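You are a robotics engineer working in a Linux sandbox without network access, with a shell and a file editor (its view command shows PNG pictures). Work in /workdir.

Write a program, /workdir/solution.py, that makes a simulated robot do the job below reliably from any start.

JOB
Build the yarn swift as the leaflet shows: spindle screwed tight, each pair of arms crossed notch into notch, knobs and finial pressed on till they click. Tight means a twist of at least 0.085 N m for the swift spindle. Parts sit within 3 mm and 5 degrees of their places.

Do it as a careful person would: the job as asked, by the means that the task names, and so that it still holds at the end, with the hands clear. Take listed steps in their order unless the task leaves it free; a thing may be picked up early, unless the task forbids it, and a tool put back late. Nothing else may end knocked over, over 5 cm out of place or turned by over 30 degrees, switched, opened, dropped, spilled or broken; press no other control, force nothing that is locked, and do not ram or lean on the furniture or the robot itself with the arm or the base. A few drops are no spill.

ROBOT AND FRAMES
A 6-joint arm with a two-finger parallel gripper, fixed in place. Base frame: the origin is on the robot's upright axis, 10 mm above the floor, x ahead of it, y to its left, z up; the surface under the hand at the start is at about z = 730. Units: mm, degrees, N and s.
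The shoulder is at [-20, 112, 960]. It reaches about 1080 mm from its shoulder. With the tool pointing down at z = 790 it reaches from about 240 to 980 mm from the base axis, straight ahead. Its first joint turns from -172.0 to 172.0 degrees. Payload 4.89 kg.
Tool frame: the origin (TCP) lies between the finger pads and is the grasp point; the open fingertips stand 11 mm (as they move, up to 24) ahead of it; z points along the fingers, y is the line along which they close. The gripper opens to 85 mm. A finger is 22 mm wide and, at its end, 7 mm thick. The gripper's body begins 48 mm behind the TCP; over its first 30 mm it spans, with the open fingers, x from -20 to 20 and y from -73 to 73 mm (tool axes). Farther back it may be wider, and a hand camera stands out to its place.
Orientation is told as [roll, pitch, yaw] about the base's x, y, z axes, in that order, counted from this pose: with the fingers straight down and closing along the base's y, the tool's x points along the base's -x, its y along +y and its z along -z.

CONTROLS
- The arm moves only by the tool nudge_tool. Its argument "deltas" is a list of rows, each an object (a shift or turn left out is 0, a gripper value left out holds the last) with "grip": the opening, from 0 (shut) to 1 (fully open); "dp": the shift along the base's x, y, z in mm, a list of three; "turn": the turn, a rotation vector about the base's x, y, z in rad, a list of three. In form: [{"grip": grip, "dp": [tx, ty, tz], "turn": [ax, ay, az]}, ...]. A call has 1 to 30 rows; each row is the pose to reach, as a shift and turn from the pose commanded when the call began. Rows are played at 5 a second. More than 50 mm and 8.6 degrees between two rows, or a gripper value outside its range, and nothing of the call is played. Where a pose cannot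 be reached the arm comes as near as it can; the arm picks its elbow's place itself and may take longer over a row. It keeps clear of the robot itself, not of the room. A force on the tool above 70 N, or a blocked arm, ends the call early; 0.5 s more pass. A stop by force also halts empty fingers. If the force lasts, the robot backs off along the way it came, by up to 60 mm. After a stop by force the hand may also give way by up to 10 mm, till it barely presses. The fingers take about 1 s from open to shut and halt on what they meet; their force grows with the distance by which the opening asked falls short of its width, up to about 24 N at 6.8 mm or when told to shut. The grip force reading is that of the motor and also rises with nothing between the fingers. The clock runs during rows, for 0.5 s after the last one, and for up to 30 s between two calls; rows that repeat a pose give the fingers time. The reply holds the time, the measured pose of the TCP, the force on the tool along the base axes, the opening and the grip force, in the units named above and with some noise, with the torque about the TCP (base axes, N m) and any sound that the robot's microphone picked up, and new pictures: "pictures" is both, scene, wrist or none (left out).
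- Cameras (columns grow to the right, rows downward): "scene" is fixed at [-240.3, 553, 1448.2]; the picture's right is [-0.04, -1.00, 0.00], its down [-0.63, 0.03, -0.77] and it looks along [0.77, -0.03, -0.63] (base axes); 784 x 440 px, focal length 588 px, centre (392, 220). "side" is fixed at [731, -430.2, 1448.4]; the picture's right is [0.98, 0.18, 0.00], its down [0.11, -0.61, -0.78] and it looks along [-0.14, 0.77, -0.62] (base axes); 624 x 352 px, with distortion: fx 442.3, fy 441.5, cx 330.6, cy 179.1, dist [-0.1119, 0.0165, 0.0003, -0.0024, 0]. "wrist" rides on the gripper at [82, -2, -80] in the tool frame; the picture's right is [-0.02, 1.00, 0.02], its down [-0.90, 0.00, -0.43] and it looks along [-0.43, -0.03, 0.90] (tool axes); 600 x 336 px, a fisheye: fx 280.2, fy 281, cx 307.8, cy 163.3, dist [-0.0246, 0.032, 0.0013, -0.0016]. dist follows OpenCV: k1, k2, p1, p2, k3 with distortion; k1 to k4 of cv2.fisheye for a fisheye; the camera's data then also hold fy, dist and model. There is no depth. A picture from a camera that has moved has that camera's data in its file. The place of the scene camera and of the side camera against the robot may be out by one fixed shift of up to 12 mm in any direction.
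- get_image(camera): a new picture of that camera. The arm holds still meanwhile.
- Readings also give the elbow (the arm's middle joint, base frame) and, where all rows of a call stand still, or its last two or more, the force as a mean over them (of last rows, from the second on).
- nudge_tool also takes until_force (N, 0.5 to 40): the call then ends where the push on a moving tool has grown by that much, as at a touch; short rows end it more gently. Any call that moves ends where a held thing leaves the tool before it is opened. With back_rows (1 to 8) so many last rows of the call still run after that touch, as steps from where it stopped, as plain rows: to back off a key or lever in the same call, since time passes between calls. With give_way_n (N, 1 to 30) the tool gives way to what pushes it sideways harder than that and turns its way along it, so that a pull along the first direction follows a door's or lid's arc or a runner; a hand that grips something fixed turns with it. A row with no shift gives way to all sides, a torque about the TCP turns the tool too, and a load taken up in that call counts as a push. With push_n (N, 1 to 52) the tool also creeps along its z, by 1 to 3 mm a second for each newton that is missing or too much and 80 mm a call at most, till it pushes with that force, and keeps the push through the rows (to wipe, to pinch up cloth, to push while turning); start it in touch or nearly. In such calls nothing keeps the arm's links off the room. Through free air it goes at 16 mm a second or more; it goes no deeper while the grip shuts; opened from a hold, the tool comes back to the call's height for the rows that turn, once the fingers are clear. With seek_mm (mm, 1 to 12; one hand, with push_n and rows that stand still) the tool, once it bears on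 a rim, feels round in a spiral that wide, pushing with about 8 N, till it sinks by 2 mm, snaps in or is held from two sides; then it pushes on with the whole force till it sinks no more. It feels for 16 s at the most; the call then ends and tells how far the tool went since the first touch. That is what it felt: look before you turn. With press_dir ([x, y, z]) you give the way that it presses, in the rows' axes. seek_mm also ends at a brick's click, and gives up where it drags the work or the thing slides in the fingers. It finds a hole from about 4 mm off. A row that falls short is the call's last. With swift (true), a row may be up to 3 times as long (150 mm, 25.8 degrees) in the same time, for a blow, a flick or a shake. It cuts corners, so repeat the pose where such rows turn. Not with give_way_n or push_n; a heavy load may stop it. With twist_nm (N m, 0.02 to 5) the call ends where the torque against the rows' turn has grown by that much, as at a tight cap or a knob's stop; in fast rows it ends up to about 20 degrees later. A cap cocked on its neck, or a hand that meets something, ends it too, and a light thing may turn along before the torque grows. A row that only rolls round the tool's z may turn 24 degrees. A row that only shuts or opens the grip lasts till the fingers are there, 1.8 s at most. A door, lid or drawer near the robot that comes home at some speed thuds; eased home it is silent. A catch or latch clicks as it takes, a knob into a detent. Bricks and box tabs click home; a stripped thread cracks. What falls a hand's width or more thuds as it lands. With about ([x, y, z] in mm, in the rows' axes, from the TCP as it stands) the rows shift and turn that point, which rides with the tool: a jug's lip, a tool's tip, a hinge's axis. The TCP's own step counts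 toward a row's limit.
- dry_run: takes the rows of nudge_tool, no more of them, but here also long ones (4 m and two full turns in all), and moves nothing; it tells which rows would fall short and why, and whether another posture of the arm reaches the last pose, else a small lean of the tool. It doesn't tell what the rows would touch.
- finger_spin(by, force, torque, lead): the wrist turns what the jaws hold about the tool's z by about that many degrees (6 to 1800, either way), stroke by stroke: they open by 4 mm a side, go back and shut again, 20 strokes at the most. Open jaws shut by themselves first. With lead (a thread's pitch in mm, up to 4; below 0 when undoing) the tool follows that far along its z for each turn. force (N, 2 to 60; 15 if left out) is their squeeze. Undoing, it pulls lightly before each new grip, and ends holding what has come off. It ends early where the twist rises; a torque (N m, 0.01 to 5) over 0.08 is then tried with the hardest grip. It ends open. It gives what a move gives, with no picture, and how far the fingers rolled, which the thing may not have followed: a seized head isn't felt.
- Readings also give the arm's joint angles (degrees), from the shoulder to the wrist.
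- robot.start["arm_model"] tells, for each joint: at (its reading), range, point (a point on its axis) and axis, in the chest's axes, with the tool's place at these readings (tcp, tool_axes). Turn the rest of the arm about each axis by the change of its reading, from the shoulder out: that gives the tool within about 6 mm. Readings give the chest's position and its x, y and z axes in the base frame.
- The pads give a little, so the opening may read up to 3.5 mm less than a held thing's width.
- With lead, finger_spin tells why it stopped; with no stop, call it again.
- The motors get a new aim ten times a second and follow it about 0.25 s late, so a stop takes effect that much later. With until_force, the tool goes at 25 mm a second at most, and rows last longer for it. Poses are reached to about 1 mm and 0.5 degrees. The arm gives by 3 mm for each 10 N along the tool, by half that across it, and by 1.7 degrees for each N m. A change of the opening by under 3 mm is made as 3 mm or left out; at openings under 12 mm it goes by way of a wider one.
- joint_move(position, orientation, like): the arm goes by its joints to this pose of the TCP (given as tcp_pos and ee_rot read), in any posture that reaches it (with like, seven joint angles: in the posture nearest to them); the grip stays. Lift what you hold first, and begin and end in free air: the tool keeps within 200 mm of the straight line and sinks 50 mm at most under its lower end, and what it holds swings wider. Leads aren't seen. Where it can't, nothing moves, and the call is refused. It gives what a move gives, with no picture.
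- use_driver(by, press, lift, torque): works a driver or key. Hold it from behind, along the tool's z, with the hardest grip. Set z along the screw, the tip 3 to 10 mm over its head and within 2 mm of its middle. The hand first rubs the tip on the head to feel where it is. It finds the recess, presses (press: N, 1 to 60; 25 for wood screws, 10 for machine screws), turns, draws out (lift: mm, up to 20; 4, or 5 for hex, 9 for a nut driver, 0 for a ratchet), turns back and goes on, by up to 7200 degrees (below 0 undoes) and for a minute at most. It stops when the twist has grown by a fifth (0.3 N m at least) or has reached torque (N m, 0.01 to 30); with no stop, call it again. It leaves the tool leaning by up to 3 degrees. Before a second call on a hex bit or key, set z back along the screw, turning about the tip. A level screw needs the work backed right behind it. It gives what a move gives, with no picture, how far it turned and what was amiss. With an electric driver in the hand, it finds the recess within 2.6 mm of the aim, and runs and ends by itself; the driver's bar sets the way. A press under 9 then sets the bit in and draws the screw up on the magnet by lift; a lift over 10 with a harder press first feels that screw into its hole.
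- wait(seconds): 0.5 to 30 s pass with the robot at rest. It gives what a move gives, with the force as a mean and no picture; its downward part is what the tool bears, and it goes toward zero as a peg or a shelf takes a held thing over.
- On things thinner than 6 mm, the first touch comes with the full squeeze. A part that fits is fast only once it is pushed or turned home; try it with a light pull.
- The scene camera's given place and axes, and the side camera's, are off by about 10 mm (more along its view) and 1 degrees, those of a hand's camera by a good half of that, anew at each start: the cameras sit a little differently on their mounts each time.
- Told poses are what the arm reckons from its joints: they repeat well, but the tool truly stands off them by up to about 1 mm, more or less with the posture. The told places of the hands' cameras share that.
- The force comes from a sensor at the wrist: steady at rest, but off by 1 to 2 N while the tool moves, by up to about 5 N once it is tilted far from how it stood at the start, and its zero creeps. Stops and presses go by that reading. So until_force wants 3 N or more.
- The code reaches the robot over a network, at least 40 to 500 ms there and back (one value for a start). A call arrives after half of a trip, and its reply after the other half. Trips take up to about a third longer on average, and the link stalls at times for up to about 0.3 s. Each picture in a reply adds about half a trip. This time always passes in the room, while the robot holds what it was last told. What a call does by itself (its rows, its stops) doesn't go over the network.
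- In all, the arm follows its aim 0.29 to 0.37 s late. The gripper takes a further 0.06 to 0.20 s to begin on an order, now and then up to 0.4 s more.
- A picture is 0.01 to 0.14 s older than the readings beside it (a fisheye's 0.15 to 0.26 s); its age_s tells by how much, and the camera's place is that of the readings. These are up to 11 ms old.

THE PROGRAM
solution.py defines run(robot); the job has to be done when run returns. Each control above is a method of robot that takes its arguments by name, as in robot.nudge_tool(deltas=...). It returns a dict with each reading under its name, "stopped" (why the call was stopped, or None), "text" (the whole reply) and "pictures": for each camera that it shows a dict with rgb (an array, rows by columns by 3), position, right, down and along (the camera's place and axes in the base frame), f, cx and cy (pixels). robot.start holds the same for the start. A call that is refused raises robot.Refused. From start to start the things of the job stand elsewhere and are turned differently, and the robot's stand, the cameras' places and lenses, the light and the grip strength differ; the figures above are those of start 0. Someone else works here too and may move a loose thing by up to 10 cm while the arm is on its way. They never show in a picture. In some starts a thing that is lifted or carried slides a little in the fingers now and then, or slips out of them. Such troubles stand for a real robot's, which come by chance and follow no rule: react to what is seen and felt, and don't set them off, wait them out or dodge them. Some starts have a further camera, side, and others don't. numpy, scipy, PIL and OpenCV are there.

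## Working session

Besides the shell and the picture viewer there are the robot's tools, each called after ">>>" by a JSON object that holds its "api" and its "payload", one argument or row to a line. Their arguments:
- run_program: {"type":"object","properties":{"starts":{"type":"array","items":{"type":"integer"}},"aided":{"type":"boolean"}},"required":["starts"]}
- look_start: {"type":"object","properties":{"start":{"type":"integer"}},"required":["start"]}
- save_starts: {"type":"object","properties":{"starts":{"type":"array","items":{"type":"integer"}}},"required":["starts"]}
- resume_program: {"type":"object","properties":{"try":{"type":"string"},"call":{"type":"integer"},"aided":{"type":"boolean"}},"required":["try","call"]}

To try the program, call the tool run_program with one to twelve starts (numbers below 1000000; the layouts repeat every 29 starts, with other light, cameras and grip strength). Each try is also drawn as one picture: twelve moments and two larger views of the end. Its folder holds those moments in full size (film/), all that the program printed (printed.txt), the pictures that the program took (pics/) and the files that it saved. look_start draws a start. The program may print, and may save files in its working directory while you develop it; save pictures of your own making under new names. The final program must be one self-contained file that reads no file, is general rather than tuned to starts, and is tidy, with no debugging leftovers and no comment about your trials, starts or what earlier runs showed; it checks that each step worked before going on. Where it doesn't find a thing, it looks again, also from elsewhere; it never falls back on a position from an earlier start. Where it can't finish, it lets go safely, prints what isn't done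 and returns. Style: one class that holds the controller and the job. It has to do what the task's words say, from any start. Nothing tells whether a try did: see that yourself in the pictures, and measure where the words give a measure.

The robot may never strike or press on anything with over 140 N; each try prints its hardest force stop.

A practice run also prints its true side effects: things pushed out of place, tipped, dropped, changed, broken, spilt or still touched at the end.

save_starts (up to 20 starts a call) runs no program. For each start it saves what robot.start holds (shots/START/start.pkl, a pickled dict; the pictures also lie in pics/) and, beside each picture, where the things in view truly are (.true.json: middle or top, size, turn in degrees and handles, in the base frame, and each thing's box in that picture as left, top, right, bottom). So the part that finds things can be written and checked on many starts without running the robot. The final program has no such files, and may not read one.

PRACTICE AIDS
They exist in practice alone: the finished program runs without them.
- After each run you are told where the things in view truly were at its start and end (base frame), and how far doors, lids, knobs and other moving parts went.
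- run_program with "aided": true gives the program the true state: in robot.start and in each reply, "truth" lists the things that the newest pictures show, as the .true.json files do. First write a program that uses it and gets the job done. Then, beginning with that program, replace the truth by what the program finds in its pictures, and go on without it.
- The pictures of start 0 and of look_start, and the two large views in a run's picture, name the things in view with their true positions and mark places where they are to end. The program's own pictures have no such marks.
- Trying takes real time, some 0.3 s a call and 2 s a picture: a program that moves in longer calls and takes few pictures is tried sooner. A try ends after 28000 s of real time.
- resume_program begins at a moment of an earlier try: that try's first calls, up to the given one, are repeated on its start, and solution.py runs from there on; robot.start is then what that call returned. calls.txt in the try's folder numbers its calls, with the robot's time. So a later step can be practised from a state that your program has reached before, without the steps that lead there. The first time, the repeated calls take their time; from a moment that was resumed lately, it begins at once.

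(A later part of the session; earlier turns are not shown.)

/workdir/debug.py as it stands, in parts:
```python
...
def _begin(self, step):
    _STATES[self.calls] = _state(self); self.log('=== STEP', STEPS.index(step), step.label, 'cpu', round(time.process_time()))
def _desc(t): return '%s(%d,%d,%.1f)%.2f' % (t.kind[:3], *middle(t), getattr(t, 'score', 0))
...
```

>>> {"api": "run_program", "payload": {
  "starts": [2,3,5,11,14,16],
  "aided": true
}}

```text
start 2: the program ran to its end; ended at 789 s after 266 calls; force stops 0; side effects: none; picture: runs/020_start2/film.png
truly, at the start (base frame, mm): stone foot middle [656.0, 574.0, 761.0], turned -130.0 degrees; bearing ring middle [521.0, 485.0, 741.0], turned 109.0 degrees; cross arm middle [769.0, 409.0, 746.0], turned 36.0 degrees; cross arm middle [744.0, 306.0, 746.0], turned 45.0 degrees; cross arm middle [803.0, 295.0, 746.0], turned 44.0 degrees; cross arm middle [941.0, 260.0, 746.0], turned 19.0 degrees; cane sleeve middle [379.0, 816.0, 789.0], turned 104.0 degrees; cane stave middle [408.0, 643.0, 817.0], turned 39.0 degrees; cane stave middle [461.0, 676.0, 817.0], turned 30.0 degrees; cane stave middle [514.0, 708.0, 817.0], turned -114.0 degrees; cane stave middle [567.0, 741.0, 817.0], turned -116.0 degrees; top collar middle [455.0, 889.0, 743.0], turned -31.0 degrees; swift spindle middle [291.0, 605.0, 751.0], turned 123.0 degrees; stave knob middle [465.0, 516.0, 748.0], turned 107.0 degrees; stave knob middle [430.0, 421.0, 748.0], turned -147.0 degrees; stave knob middle [519.0, 611.0, 748.0], turned -50.0 degrees
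truly, at the end (base frame, mm): stone foot middle [656.0, 574.0, 761.0], turned -130.0 degrees; bearing ring middle [521.0, 485.0, 741.0], turned 109.0 degrees; cross arm middle [769.0, 409.0, 746.0], turned 36.0 degrees; cross arm middle [744.0, 306.0, 746.0], turned 45.0 degrees; cross arm middle [803.0, 295.0, 746.0], turned 44.0 degrees; cross arm middle [941.0, 260.0, 746.0], turned 19.0 degrees; cane sleeve middle [379.0, 816.0, 789.0], turned 104.0 degrees; cane stave middle [408.0, 643.0, 817.0], turned 39.0 degrees; cane stave middle [461.0, 676.0, 817.0], turned 30.0 degrees; cane stave middle [514.0, 708.0, 817.0], turned -114.0 degrees; cane stave middle [567.0, 741.0, 817.0], turned -116.0 degrees; top collar middle [455.0, 889.0, 743.0], turned -31.0 degrees; swift spindle middle [291.0, 605.0, 751.0], turned 123.0 degrees; stave knob middle [465.0, 516.0, 748.0], turned 107.0 degrees; stave knob middle [430.0, 421.0, 748.0], turned -147.0 degrees; stave knob middle [519.0, 611.0, 748.0], turned -50.0 degrees
Setback: the foot is no longer where it was seen.
Setback: the foot is no longer where it was seen.
Setback: the foot is no longer where it was seen.
Setback: the foot is no longer where it was seen.
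Setback: the foot is no longer where it was seen.
Not done: spindle screwed tight, bearing ring, lower arm, lower arm, sleeve, stave, stave, stave, stave, upper arm, upper arm, knob pressed on, knob pressed on, knob pressed on, knob pressed on, collar, finial pressed on

start 3: the program ran to its end; ended at 1257 s after 379 calls; force stops 0; side effects: none; picture: runs/020_start3/film.png
truly, at the start (base frame, mm): stone foot middle [548.0, -345.0, 765.0], turned -15.0 degrees; bearing ring middle [798.0, -197.0, 747.0], turned -155.0 degrees; cross arm middle [707.0, -669.0, 752.0], turned 5.0 degrees; cross arm middle [643.0, -476.0, 752.0], turned -3.0 degrees; cross arm middle [723.0, -538.0, 752.0], turned -6.0 degrees; cross arm middle [553.0, -596.0, 752.0], turned 9.0 degrees; cane sleeve middle [491.0, 62.0, 790.0], turned 21.0 degrees; cane stave middle [660.0, -72.0, 815.0], turned 44.0 degrees; cane stave middle [714.0, -61.0, 815.0], turned -78.0 degrees; cane stave middle [769.0, -50.0, 815.0], turned -27.0 degrees; cane stave middle [823.0, -38.0, 815.0], turned -116.0 degrees; top collar middle [608.0, -233.0, 749.0], turned -20.0 degrees; swift spindle middle [610.0, 103.0, 756.0], turned 133.0 degrees; stave knob middle [456.0, -105.0, 753.0], turned -51.0 degrees; stave knob middle [710.0, -245.0, 753.0], turned 66.0 degrees; stave knob middle [873.0, 82.0, 753.0], turned 17.0 degrees
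truly, at the end (base frame, mm): stone foot middle [548.0, -345.0, 765.0], turned -15.0 degrees; bearing ring middle [548.0, -345.0, 807.0], turned -179.0 degrees; cross arm middle [548.0, -346.0, 929.0], turned -62.0 degrees; cross arm middle [547.0, -345.0, 936.0], turned 28.0 degrees; cross arm middle [549.0, -346.0, 820.0], turned -62.0 degrees; cross arm middle [548.0, -346.0, 819.0], turned 28.0 degrees; cane sleeve middle [548.0, -345.0, 874.0], turned -28.0 degrees; cane stave middle [602.0, -445.0, 881.0], turned 13.0 degrees; cane stave middle [495.0, -246.0, 881.0], turned -111.0 degrees; cane stave middle [647.0, -292.0, 881.0], turned -61.0 degrees; cane stave middle [448.0, -398.0, 881.0], turned -160.0 degrees; top collar middle [608.0, -233.0, 749.0], turned -20.0 degrees; swift spindle middle [548.0, -345.0, 869.0], turned -31.0 degrees; stave knob middle [456.0, -105.0, 753.0], turned -51.0 degrees; stave knob middle [710.0, -245.0, 753.0], turned 66.0 degrees; stave knob middle [873.0, 82.0, 753.0], turned 17.0 degrees
Setback: the arm is not at its place.
Setback: the hand can't get at the arm.
Setback: the hand can't get at the arm.
Setback: the hand can't get at the arm.
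Setback: the hand can't get at the arm.
Not done: upper arm, knob pressed on, knob pressed on, knob pressed on, knob pressed on, collar, finial pressed on

start 5: the program ran to its end; ended at 4132 s after 2056 calls; force stops 0; side effects: none; picture: runs/020_start5/film.png
truly, at the start (base frame, mm): stone foot middle [515.0, -206.0, 772.0], turned 87.0 degrees; bearing ring middle [630.0, -6.0, 752.0], turned -12.0 degrees; cross arm middle [609.0, -453.0, 757.0], turned -2.0 degrees; cross arm middle [721.0, -524.0, 757.0], turned 4.0 degrees; cross arm middle [704.0, -585.0, 757.0], turned 3.0 degrees; cross arm middle [560.0, -641.0, 757.0], turned -18.0 degrees; cane sleeve middle [834.0, 1.0, 799.0], turned 13.0 degrees; cane stave middle [623.0, -116.0, 826.0], turned 59.0 degrees; cane stave middle [683.0, -125.0, 826.0], turned 88.0 degrees; cane stave middle [743.0, -135.0, 826.0], turned -152.0 degrees; cane stave middle [803.0, -144.0, 826.0], turned 138.0 degrees; top collar middle [499.0, -73.0, 754.0], turned 46.0 degrees; swift spindle middle [886.0, 189.0, 761.0], turned 144.0 degrees; stave knob middle [844.0, -37.0, 759.0], turned -13.0 degrees; stave knob middle [765.0, 69.0, 759.0], turned -11.0 degrees; stave knob middle [692.0, -244.0, 759.0], turned 106.0 degrees
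truly, at the end (base frame, mm): stone foot middle [515.0, -206.0, 772.0], turned 87.0 degrees; bearing ring middle [515.0, -205.0, 818.0], turned -101.0 degrees; cross arm middle [515.0, -205.0, 831.0], turned -26.0 degrees; cross arm middle [516.0, -205.0, 831.0], turned -116.0 degrees; cross arm middle [516.0, -205.0, 951.0], turned -26.0 degrees; cross arm middle [515.0, -205.0, 951.0], turned -116.0 degrees; cane sleeve middle [515.0, -206.0, 891.0], turned -3.0 degrees; cane stave middle [627.0, -259.0, 898.0], turned 55.0 degrees; cane stave middle [404.0, -150.0, 898.0], turned 55.0 degrees; cane stave middle [570.0, -93.0, 898.0], turned -161.0 degrees; cane stave middle [461.0, -316.0, 898.0], turned 109.0 degrees; top collar middle [515.0, -205.0, 967.0], turned 68.0 degrees; swift spindle middle [515.0, -206.0, 886.0], turned 19.0 degrees; stave knob middle [461.0, -317.0, 972.0], turned -49.0 degrees; stave knob middle [570.0, -93.0, 973.0], turned -44.0 degrees; stave knob middle [627.0, -259.0, 973.0], turned 111.0 degrees
Setback: stopped in row 4: the held thing left the tool; the commanded pose is now the measured one.
Setback: stopped in row 16: the held thing left the tool; the commanded pose is now the measured one.
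Setback: a knob does not stay on.
Setback: a knob does not stay on.
Setback: a knob does not stay on.
Setback: a knob does not stay on.
Not done: finial pressed on

start 11: the program ran to its end; ended at 2412 s after 1082 calls; force stops 0; side effects: none; picture: runs/020_start11/film.png
truly, at the start (base frame, mm): stone foot middle [544.0, 459.0, 765.0], turned -43.0 degrees; bearing ring middle [686.0, 470.0, 746.0], turned 14.0 degrees; cross arm middle [677.0, 360.0, 751.0], turned 35.0 degrees; cross arm middle [729.0, 270.0, 751.0], turned 53.0 degrees; cross arm middle [759.0, 186.0, 751.0], turned 48.0 degrees; cross arm middle [832.0, 162.0, 751.0], turned 53.0 degrees; cane sleeve middle [355.0, 726.0, 791.0], turned 139.0 degrees; cane stave middle [311.0, 447.0, 817.0], turned -99.0 degrees; cane stave middle [319.0, 504.0, 817.0], turned -129.0 degrees; cane stave middle [328.0, 562.0, 817.0], turned 137.0 degrees; cane stave middle [337.0, 619.0, 817.0], turned 67.0 degrees; top collar middle [386.0, 849.0, 748.0], turned 32.0 degrees; swift spindle middle [243.0, 372.0, 755.0], turned -47.0 degrees; stave knob middle [517.0, 301.0, 753.0], turned 69.0 degrees; stave knob middle [483.0, 546.0, 753.0], turned 9.0 degrees; stave knob middle [496.0, 607.0, 753.0], turned -64.0 degrees
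truly, at the end (base frame, mm): stone foot middle [544.0, 459.0, 765.0], turned -43.0 degrees; bearing ring middle [544.0, 459.0, 810.0], turned -64.0 degrees; cross arm middle [545.0, 459.0, 822.0], turned 67.0 degrees; cross arm middle [545.0, 459.0, 822.0], turned -23.0 degrees; cross arm middle [545.0, 459.0, 936.0], turned 67.0 degrees; cross arm middle [545.0, 459.0, 936.0], turned -23.0 degrees; cane sleeve middle [544.0, 459.0, 879.0], turned 89.0 degrees; cane stave middle [499.0, 350.0, 886.0], turned -122.0 degrees; cane stave middle [436.0, 505.0, 886.0], turned -141.0 degrees; cane stave middle [654.0, 413.0, 886.0], turned 112.0 degrees; cane stave middle [592.0, 568.0, 886.0], turned 40.0 degrees; top collar middle [544.0, 459.0, 951.0], turned -6.0 degrees; swift spindle middle [544.0, 459.0, 874.0], turned 51.0 degrees; stave knob middle [499.0, 350.0, 956.0], turned 9.0 degrees; stave knob middle [654.0, 413.0, 956.0], turned -111.0 degrees; stave knob middle [592.0, 568.0, 957.0], turned -138.0 degrees
Setback: the foot is no longer where it was seen.
Setback: the foot is no longer where it was seen.
Setback: stopped in row 6: the held thing left the tool; the commanded pose is now the measured one.
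The swift is built.

start 14: the program ran to its end; ended at 4770 s after 2349 calls; force stops 0; side effects: none; picture: runs/020_start14/film.png
truly, at the start (base frame, mm): stone foot middle [668.0, -188.0, 769.0], turned 17.0 degrees; bearing ring middle [490.0, -214.0, 750.0], turned -4.0 degrees; cross arm middle [522.0, -353.0, 755.0], turned -179.0 degrees; cross arm middle [706.0, -408.0, 755.0], turned 23.0 degrees; cross arm middle [795.0, -481.0, 755.0], turned -178.0 degrees; cross arm middle [683.0, -541.0, 755.0], turned 8.0 degrees; cane sleeve middle [584.0, 138.0, 794.0], turned 167.0 degrees; cane stave middle [570.0, 18.0, 820.0], turned 56.0 degrees; cane stave middle [627.0, 15.0, 820.0], turned -127.0 degrees; cane stave middle [684.0, 11.0, 820.0], turned 112.0 degrees; cane stave middle [741.0, 8.0, 820.0], turned 161.0 degrees; top collar middle [514.0, 226.0, 752.0], turned 45.0 degrees; swift spindle middle [738.0, 168.0, 759.0], turned -168.0 degrees; stave knob middle [524.0, -151.0, 757.0], turned 121.0 degrees; stave knob middle [962.0, 124.0, 757.0], turned -96.0 degrees; stave knob middle [801.0, -50.0, 757.0], turned 58.0 degrees
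truly, at the end (base frame, mm): stone foot middle [669.0, -188.0, 769.0], turned 17.0 degrees; bearing ring middle [669.0, -188.0, 812.0], turned 52.0 degrees; cross arm middle [669.0, -188.0, 825.0], turned 178.0 degrees; cross arm middle [668.0, -188.0, 825.0], turned 88.0 degrees; cross arm middle [669.0, -188.0, 937.0], turned 178.0 degrees; cross arm middle [669.0, -188.0, 937.0], turned -92.0 degrees; cane sleeve middle [669.0, -189.0, 881.0], turned 111.0 degrees; cane stave middle [553.0, -183.0, 887.0], turned 25.0 degrees; cane stave middle [663.0, -304.0, 887.0], turned -155.0 degrees; cane stave middle [674.0, -72.0, 887.0], turned 97.0 degrees; cane stave middle [785.0, -192.0, 887.0], turned 133.0 degrees; top collar middle [669.0, -188.0, 951.0], turned 14.0 degrees; swift spindle middle [669.0, -188.0, 875.0], turned 97.0 degrees; stave knob middle [553.0, -183.0, 956.0], turned 155.0 degrees; stave knob middle [674.0, -72.0, 958.0], turned -116.0 degrees; stave knob middle [785.0, -192.0, 956.0], turned 33.0 degrees
Setback: stopped in row 4: the held thing left the tool; the commanded pose is now the measured one.
Setback: stopped in row 3: the held thing left the tool; the commanded pose is now the measured one.
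Setback: stopped in row 6: the held thing left the tool; the commanded pose is now the measured one.
Setback: the knob is no longer where it was seen.
Setback: the knob is no longer where it was seen.
Setback: a knob does not stay on.
Setback: a knob does not stay on.
Setback: a knob does not stay on.
Setback: a knob does not stay on.
Setback: a knob does not stay on.
Not done: finial pressed on

start 16: the program ran to its end; ended at 1204 s after 364 calls; force stops 0; side effects: none; picture: runs/020_start16/film.png
truly, at the start (base frame, mm): stone foot middle [651.0, 286.0, 773.0], turned 24.0 degrees; bearing ring middle [533.0, 575.0, 754.0], turned 133.0 degrees; cross arm middle [818.0, 80.0, 759.0], turned 33.0 degrees; cross arm middle [675.0, 144.0, 759.0], turned 26.0 degrees; cross arm middle [991.0, -32.0, 759.0], turned -123.0 degrees; cross arm middle [882.0, 51.0, 759.0], turned 38.0 degrees; cane sleeve middle [485.0, 535.0, 799.0], turned 141.0 degrees; cane stave middle [506.0, 331.0, 826.0], turned -122.0 degrees; cane stave middle [536.0, 382.0, 826.0], turned 73.0 degrees; cane stave middle [567.0, 433.0, 826.0], turned -159.0 degrees; cane stave middle [598.0, 484.0, 826.0], turned 94.0 degrees; top collar middle [586.0, 681.0, 756.0], turned -61.0 degrees; swift spindle middle [553.0, 836.0, 763.0], turned 156.0 degrees; stave knob middle [499.0, 238.0, 760.0], turned -167.0 degrees; stave knob middle [465.0, 421.0, 760.0], turned -100.0 degrees; stave knob middle [396.0, 453.0, 760.0], turned 163.0 degrees
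truly, at the end (base frame, mm): stone foot middle [651.0, 286.0, 773.0], turned 24.0 degrees; bearing ring middle [652.0, 286.0, 819.0], turned -123.0 degrees; cross arm middle [652.0, 286.0, 831.0], turned 17.0 degrees; cross arm middle [652.0, 286.0, 831.0], turned -73.0 degrees; cross arm middle [991.0, -32.0, 759.0], turned -123.0 degrees; cross arm middle [882.0, 51.0, 759.0], turned 38.0 degrees; cane sleeve middle [651.0, 287.0, 890.0], turned 121.0 degrees; cane stave middle [537.0, 250.0, 897.0], turned -128.0 degrees; cane stave middle [617.0, 401.0, 897.0], turned 72.0 degrees; cane stave middle [768.0, 321.0, 897.0], turned -172.0 degrees; cane stave middle [462.0, 420.0, 757.0], turned -19.0 degrees; top collar middle [586.0, 681.0, 756.0], turned -61.0 degrees; swift spindle middle [651.0, 286.0, 884.0], turned -60.0 degrees; stave knob middle [499.0, 238.0, 760.0], turned -167.0 degrees; stave knob middle [447.0, 426.0, 760.0], turned -87.0 degrees; stave knob middle [396.0, 453.0, 760.0], turned 163.0 degrees
Setback: stopped in row 5: the held thing left the tool; the commanded pose is now the measured one.
Setback: the hand can't get at the stave.
Setback: the hand can't get at the stave.
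Setback: the hand can't get at the stave.
Setback: the hand can't get at the stave.
Not done: stave, upper arm, upper arm, knob pressed on, knob pressed on, knob pressed on, knob pressed on, collar, finial pressed on
```

```bash
cd /workdir; for s in 5 11 14; do echo "== $s"; grep -E "pressed |pull|STEP 1[1-6]|PRINT" runs/020_start$s/log.txt | sed -e "s/'//g; s/=== STEP/S/; s/pressed knob/P/; s/knob pressed on cpu.*//" | awk '/pull/{printf "t%s:%s/%s ",$3,$6,$7; next}{printf "%s; ", $0}' | cut -c1-3300; echo; done
```

```text
== 5
[102] PRINT Setback: stopped in row 4: the held thing left the tool; the commanded pose is now the measured one.; [331] S 11 ; [378] P 0 33.9 []; t0:0.37/0.64 [410] P 0 31.4 []; t0:0.51/0.83 [441] P 0 28.6 [snap]; t0:0.8/0.59 [452] S 12 ; [497] P 2 36.3 [pop]; t0:0.51/0.76 [528] P 0 28.2 [snap]; t2:0.26/0.71 [559] P 2 36.4 [pop, snap]; t0:0.56/0.86 [591] P 0 31.4 [pop]; t2:0.13/0.42 [602] S 13 ; t0:0.49/0.77 [659] P 0 31.7 []; [678] P 2 33.8 []; t0:0.52/0.83 [709] P 0 28.4 []; t2:0.17/0.63 [739] P 2 32.3 []; t0:0.41/0.84 [750] S 14 ; [794] P 1 31.8 []; [810] P 3 19.4 [snap]; t1:0.17/0.72 [844] P 1 30.7 [pop, snap, pop, snap]; t3:0.53/0.26 t2:0.18/0.67 [885] P 2 32.3 []; t0:0.5/0.79 [896] S 15 collar cpu 91; [915] S 16 finial pressed on cpu 92; [926] PRINT Setback: stopped in row 16: the held thing left the tool; the commanded pose is now the measured one.; [928] S 16 finial pressed on cpu 93; [962] pressed finial 0 15.2 [snap]; [985] P 0 31.0 [pop]; t2:0.22/0.81 [1014] P 2 30.5 []; t0:0.44/0.69 [1046] P 0 30.9 []; t2:0.27/0.77 [1075] P 2 29.5 []; t0:0.35/0.65 [1105] P 0 28.0 []; t2:0.3/0.55 [1133] P 2 27.7 []; t0:0.55/0.66 [1164] P 0 28.9 []; t2:0.38/0.83 [1192] P 2 27.3 []; t0:0.4/0.64 [1213] pressed finial 0 14.7 [snap]; [1213] PRINT Setback: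 a knob does not stay on.; [1215] S 16 finial pressed on cpu 99; [1237] pressed finial 0 42.0 []; [1258] P 0 30.1 [pop]; t2:0.32/0.72 [1287] P 2 29.7 []; t0:0.48/0.84 [1317] P 0 26.3 []; t2:0.18/0.76 [1346] P 2 29.1 []; t0:0.49/0.84 [1375] P 0 24.9 []; t2:0.32/0.76 [1406] P 2 30.9 []; t0:0.18/0.8 [1436] P 0 26.6 []; t2:0.22/0.78 [1464] P 2 27.6 []; t0:0.44/0.63 [1485] pressed finial 0 14.7 [snap]; [1485] PRINT Setback: a knob does not stay on.; [1487] S 16 finial pressed on cpu 103; [1509] pressed finial 0 41.5 []; t2:0.26/0.73 [1538] P 2 25.5 [pop]; t0:0.17/0.78 [1569] P 0 26.5 []; t2:0.13/0.72 [1597] P 2 27.2 []; t0:0.14/0.72 [1628] P 0 26.8 []; t2:0.16/0.78 [1656] P 2 26.1 []; t0:0.18/0.78 [1686] P 0 27.8 []; t2:0.27/0.77 [1713] P 2 22.7 []; t0:0.18/0.78 [1743] P 0 27.2 []; t2:0.38/0.68 [1764] pressed finial 0 14.4 [snap]; [1764] PRINT Setback: a knob does not stay on.; [1766] S 16 finial pressed on cpu 107; [1788] pressed finial 0 42.1 []; t1:0.29/0.81 [1823] P 1 38.5 [pop, pop]; t3:0.13/0.62 [1850] P 3 18.9 [snap]; t1:0.17/0.81 [1884] P 1 36.5 [pop]; t3:0.11/0.61 [1911] P 3 19.3 [snap]; t1:0.34/0.69 [1946] P 1 36.0 [pop]; t3:0.08/0.41 [1973] P 3 18.8 [snap]; t1:0.21/0.77 [2006] P 1 34.5 [pop]; t3:0.21/0.77 [2034] P 3 19.5 [snap]; t1:0.14/0.78 [2055] pressed finial 0 15.3 [snap]; [2055] PRINT Setback: a knob does not stay on.; [2056] PRINT Not done: finial pressed on; 

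== 11
[50] PRINT Setback: the foot is no longer where it was seen.; [103] PRINT Setback: the foot is no longer where it was seen.; [279] PRINT Setback: stopped in row 6: the held thing left the tool; the commanded pose is now the measured one.; [482] S 11 ; [528] P 0 30.2 [snap]; t0:0.72/0.23 [539] S 12 ; [585] P 2 31.2 [pop, snap, snap]; t0:0.58/0.21 t2:0.58/0.12 [607] S 13 ; [651] P 1 22.7 [snap]; t1:0.7/0.39 [662] S 14 ; [702] P 3 16.2 [pop, snap]; t1:0.51/0.21 t0:0.72/0.24 t2:0.61/0.16 t3:0.18/0.76 [769] P 3 33.4 [pop, snap]; t1:0.45/0.34 t0:0.55/0.4 t2:0.55/0.14 t3:0.15/0.67 [838] P 3 38.2 [pop, snap]; t1:0.36/0.65 [863] P 1 14.8 [pop, snap]; t3:0.39/0.41 [874] S 15 collar cpu 160; [895] S 16 finial pressed on cpu 162; [957] pressed finial 0 20.2 [snap]; t0:0.74/0.14 [995] P 3 40.9 [pop]; t1:0.4/0.79 [1024] P 1 21.5 [pop, snap, snap]; t3:0.53/0.24 t0:0.76/0.31 t2:0.63/0.18 t1:0.59/0.45 [1081] pressed finial 0 19.5 [snap]; [1082] PRINT The swift is built.; 

== 14
[122] PRINT Setback: stopped in row 4: the held thing left the tool; the commanded pose is now the measured one.; [138] PRINT Setback: stopped in row 3: the held thing left the tool; the commanded pose is now the measured one.; [216] PRINT Setback: stopped in row 6: the held thing left the tool; the commanded pose is now the measured one.; [390] S 11 ; [432] P 0 20.7 [snap]; t0:0.65/0.45 [443] S 12 ; [487] P 2 32.5 [pop, snap]; t0:0.21/0.73 [516] P 0 23.4 [pop, snap, snap]; t2:0.56/0.17 t0:0.77/0.33 [538] S 13 ; [579] P 1 23.9 [snap]; t1:0.71/0.26 [590] S 14 ; [642] P 3 37.3 [pop, snap]; t1:0.55/0.28 [655] PRINT Setback: the knob is no longer where it was seen.; [657] S 14 ; [663] PRINT Setback: the knob is no longer where it was seen.; [665] S 14 ; t0:0.37/0.53 [706] P 0 40.1 [pop]; t2:0.19/0.73 [736] P 2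 30.9 [pop, snap]; t0:0.27/0.77 [773] P 0 40.3 [pop, snap]; t2:0.15/0.66 [803] P 2 30.9 [pop, snap]; t0:0.36/0.79 [814] S 15 collar cpu 93; [833] S 16 finial pressed on cpu 94; [879] pressed finial 0 13.4 [snap]; [890] P 0 9.9 [snap]; t2:0.49/0.12 t1:0.52/0.25 t3:0.25/0.77 [947] P 3 33.4 [pop, pop]; t1:0.23/0.66 [976] P 1 25.2 [snap]; t3:0.25/0.79 [1009] P 3 31.6 [pop]; t1:0.23/0.61 [1040] P 1 27.4 [snap]; t3:0.26/0.78 [1073] P 3 31.7 [pop]; t1:0.15/0.65 [1109] P 1 41.3 []; t3:0.27/0.74 [1142] P 3 31.2 []; t1:0.19/0.72 [1162] pressed finial 0 8.7 [snap]; [1162] PRINT Setback: a knob does not stay on.; [1164] S 16 finial pressed on cpu 102; [1188] pressed finial 0 44.0 []; [1215] P 1 43.0 [snap, pop]; t3:0.19/0.62 [1249] P 3 33.2 [pop]; t1:0.11/0.49 [1283] P 1 35.8 []; t3:0.17/0.68 [1316] P 3 29.8 []; t1:0.23/0.65 [1349] P 1 31.8 []; t3:0.26/0.65 [1382] P 3 32.6 []; t1:0.14/0.57 [1416] P 1 36.0 []; t3:0.26/0.71 [1449] P 3 31.5 []; t1:0.17/0.72 [1469] pressed finial 0 9.0 [snap]; [1469] PRINT Setback: a knob does not stay on.; [1471] S 16 finial pressed on cpu 107; [1495] pressed finial 0 43.8 []; [1518] P 1 30.8 [pop, snap]; t3:0.15/0.57 [1552] P 3 33.7 [pop]; t1:0.16/0.63 [1584] P 1 29.3 []; t3:0.25/0.77 [1619] P 3 35.4 []; t1:0.24/0.67 [1651] P 1 30.7 []; t3:0.26/0.8 [1686] P 3 35.4 []; t1:0.29/0.62 [1718] P 1 29.9 []; t3:0.14/0.4 [1753] P 3 33.7 []; t1:0.25/0.7 [1774] pressed finial 0 14.0 [snap]; [1774] PRINT Setback: a knob does not stay on.; [1776] S 16 finial pressed on cpu 111; [1800] pressed finial 0 44.0 []; [1811] P 1 10.8 [snap]; t3:0.31/0.77 [1846] P 3 33.6 [pop, pop]; t1:0.22/0.64 [1875] P 1 24.2 [snap]; t3:0.23/0.78 [1909] P 3 32.2 [pop]; t1:0.31/0.66 [1937] P 1 22.3 [snap]; t3:0.18/0.72 [1971] P 3 33.5 [pop]; t1:0.26/0.64 [1999] P 1 22.5 [snap]; t3:0.2/0.75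 [2034] P 3 34.4 [pop]; t1:0.23/0.72 [2055] pressed finial 0 13.7 [snap]; [2055] PRINT Setback: a knob does not stay on.; [2057] S 16 finial pressed on cpu 115; [2080] pressed finial 0 40.3 []; [2102] P 1 28.3 [pop, snap]; t3:0.32/0.58 [2136] P 3 33.8 [pop]; t1:0.19/0.63 [2165] P 1 24.3 [snap]; t3:0.22/0.77 [2200] P 3 36.4 [pop]; t1:0.38/0.61 [2230] P 1 26.3 [snap]; t3:0.23/0.73 [2263] P 3 31.3 [pop]; t1:0.24/0.7 [2293] P 1 26.8 [snap]; t3:0.18/0.76 [2327] P 3 33.4 [pop]; t1:0.22/0.71 [2348] pressed finial 0 13.5 [snap]; [2348] PRINT Setback: a knob does not stay on.; [2349] PRINT Not done: finial pressed on; 
```

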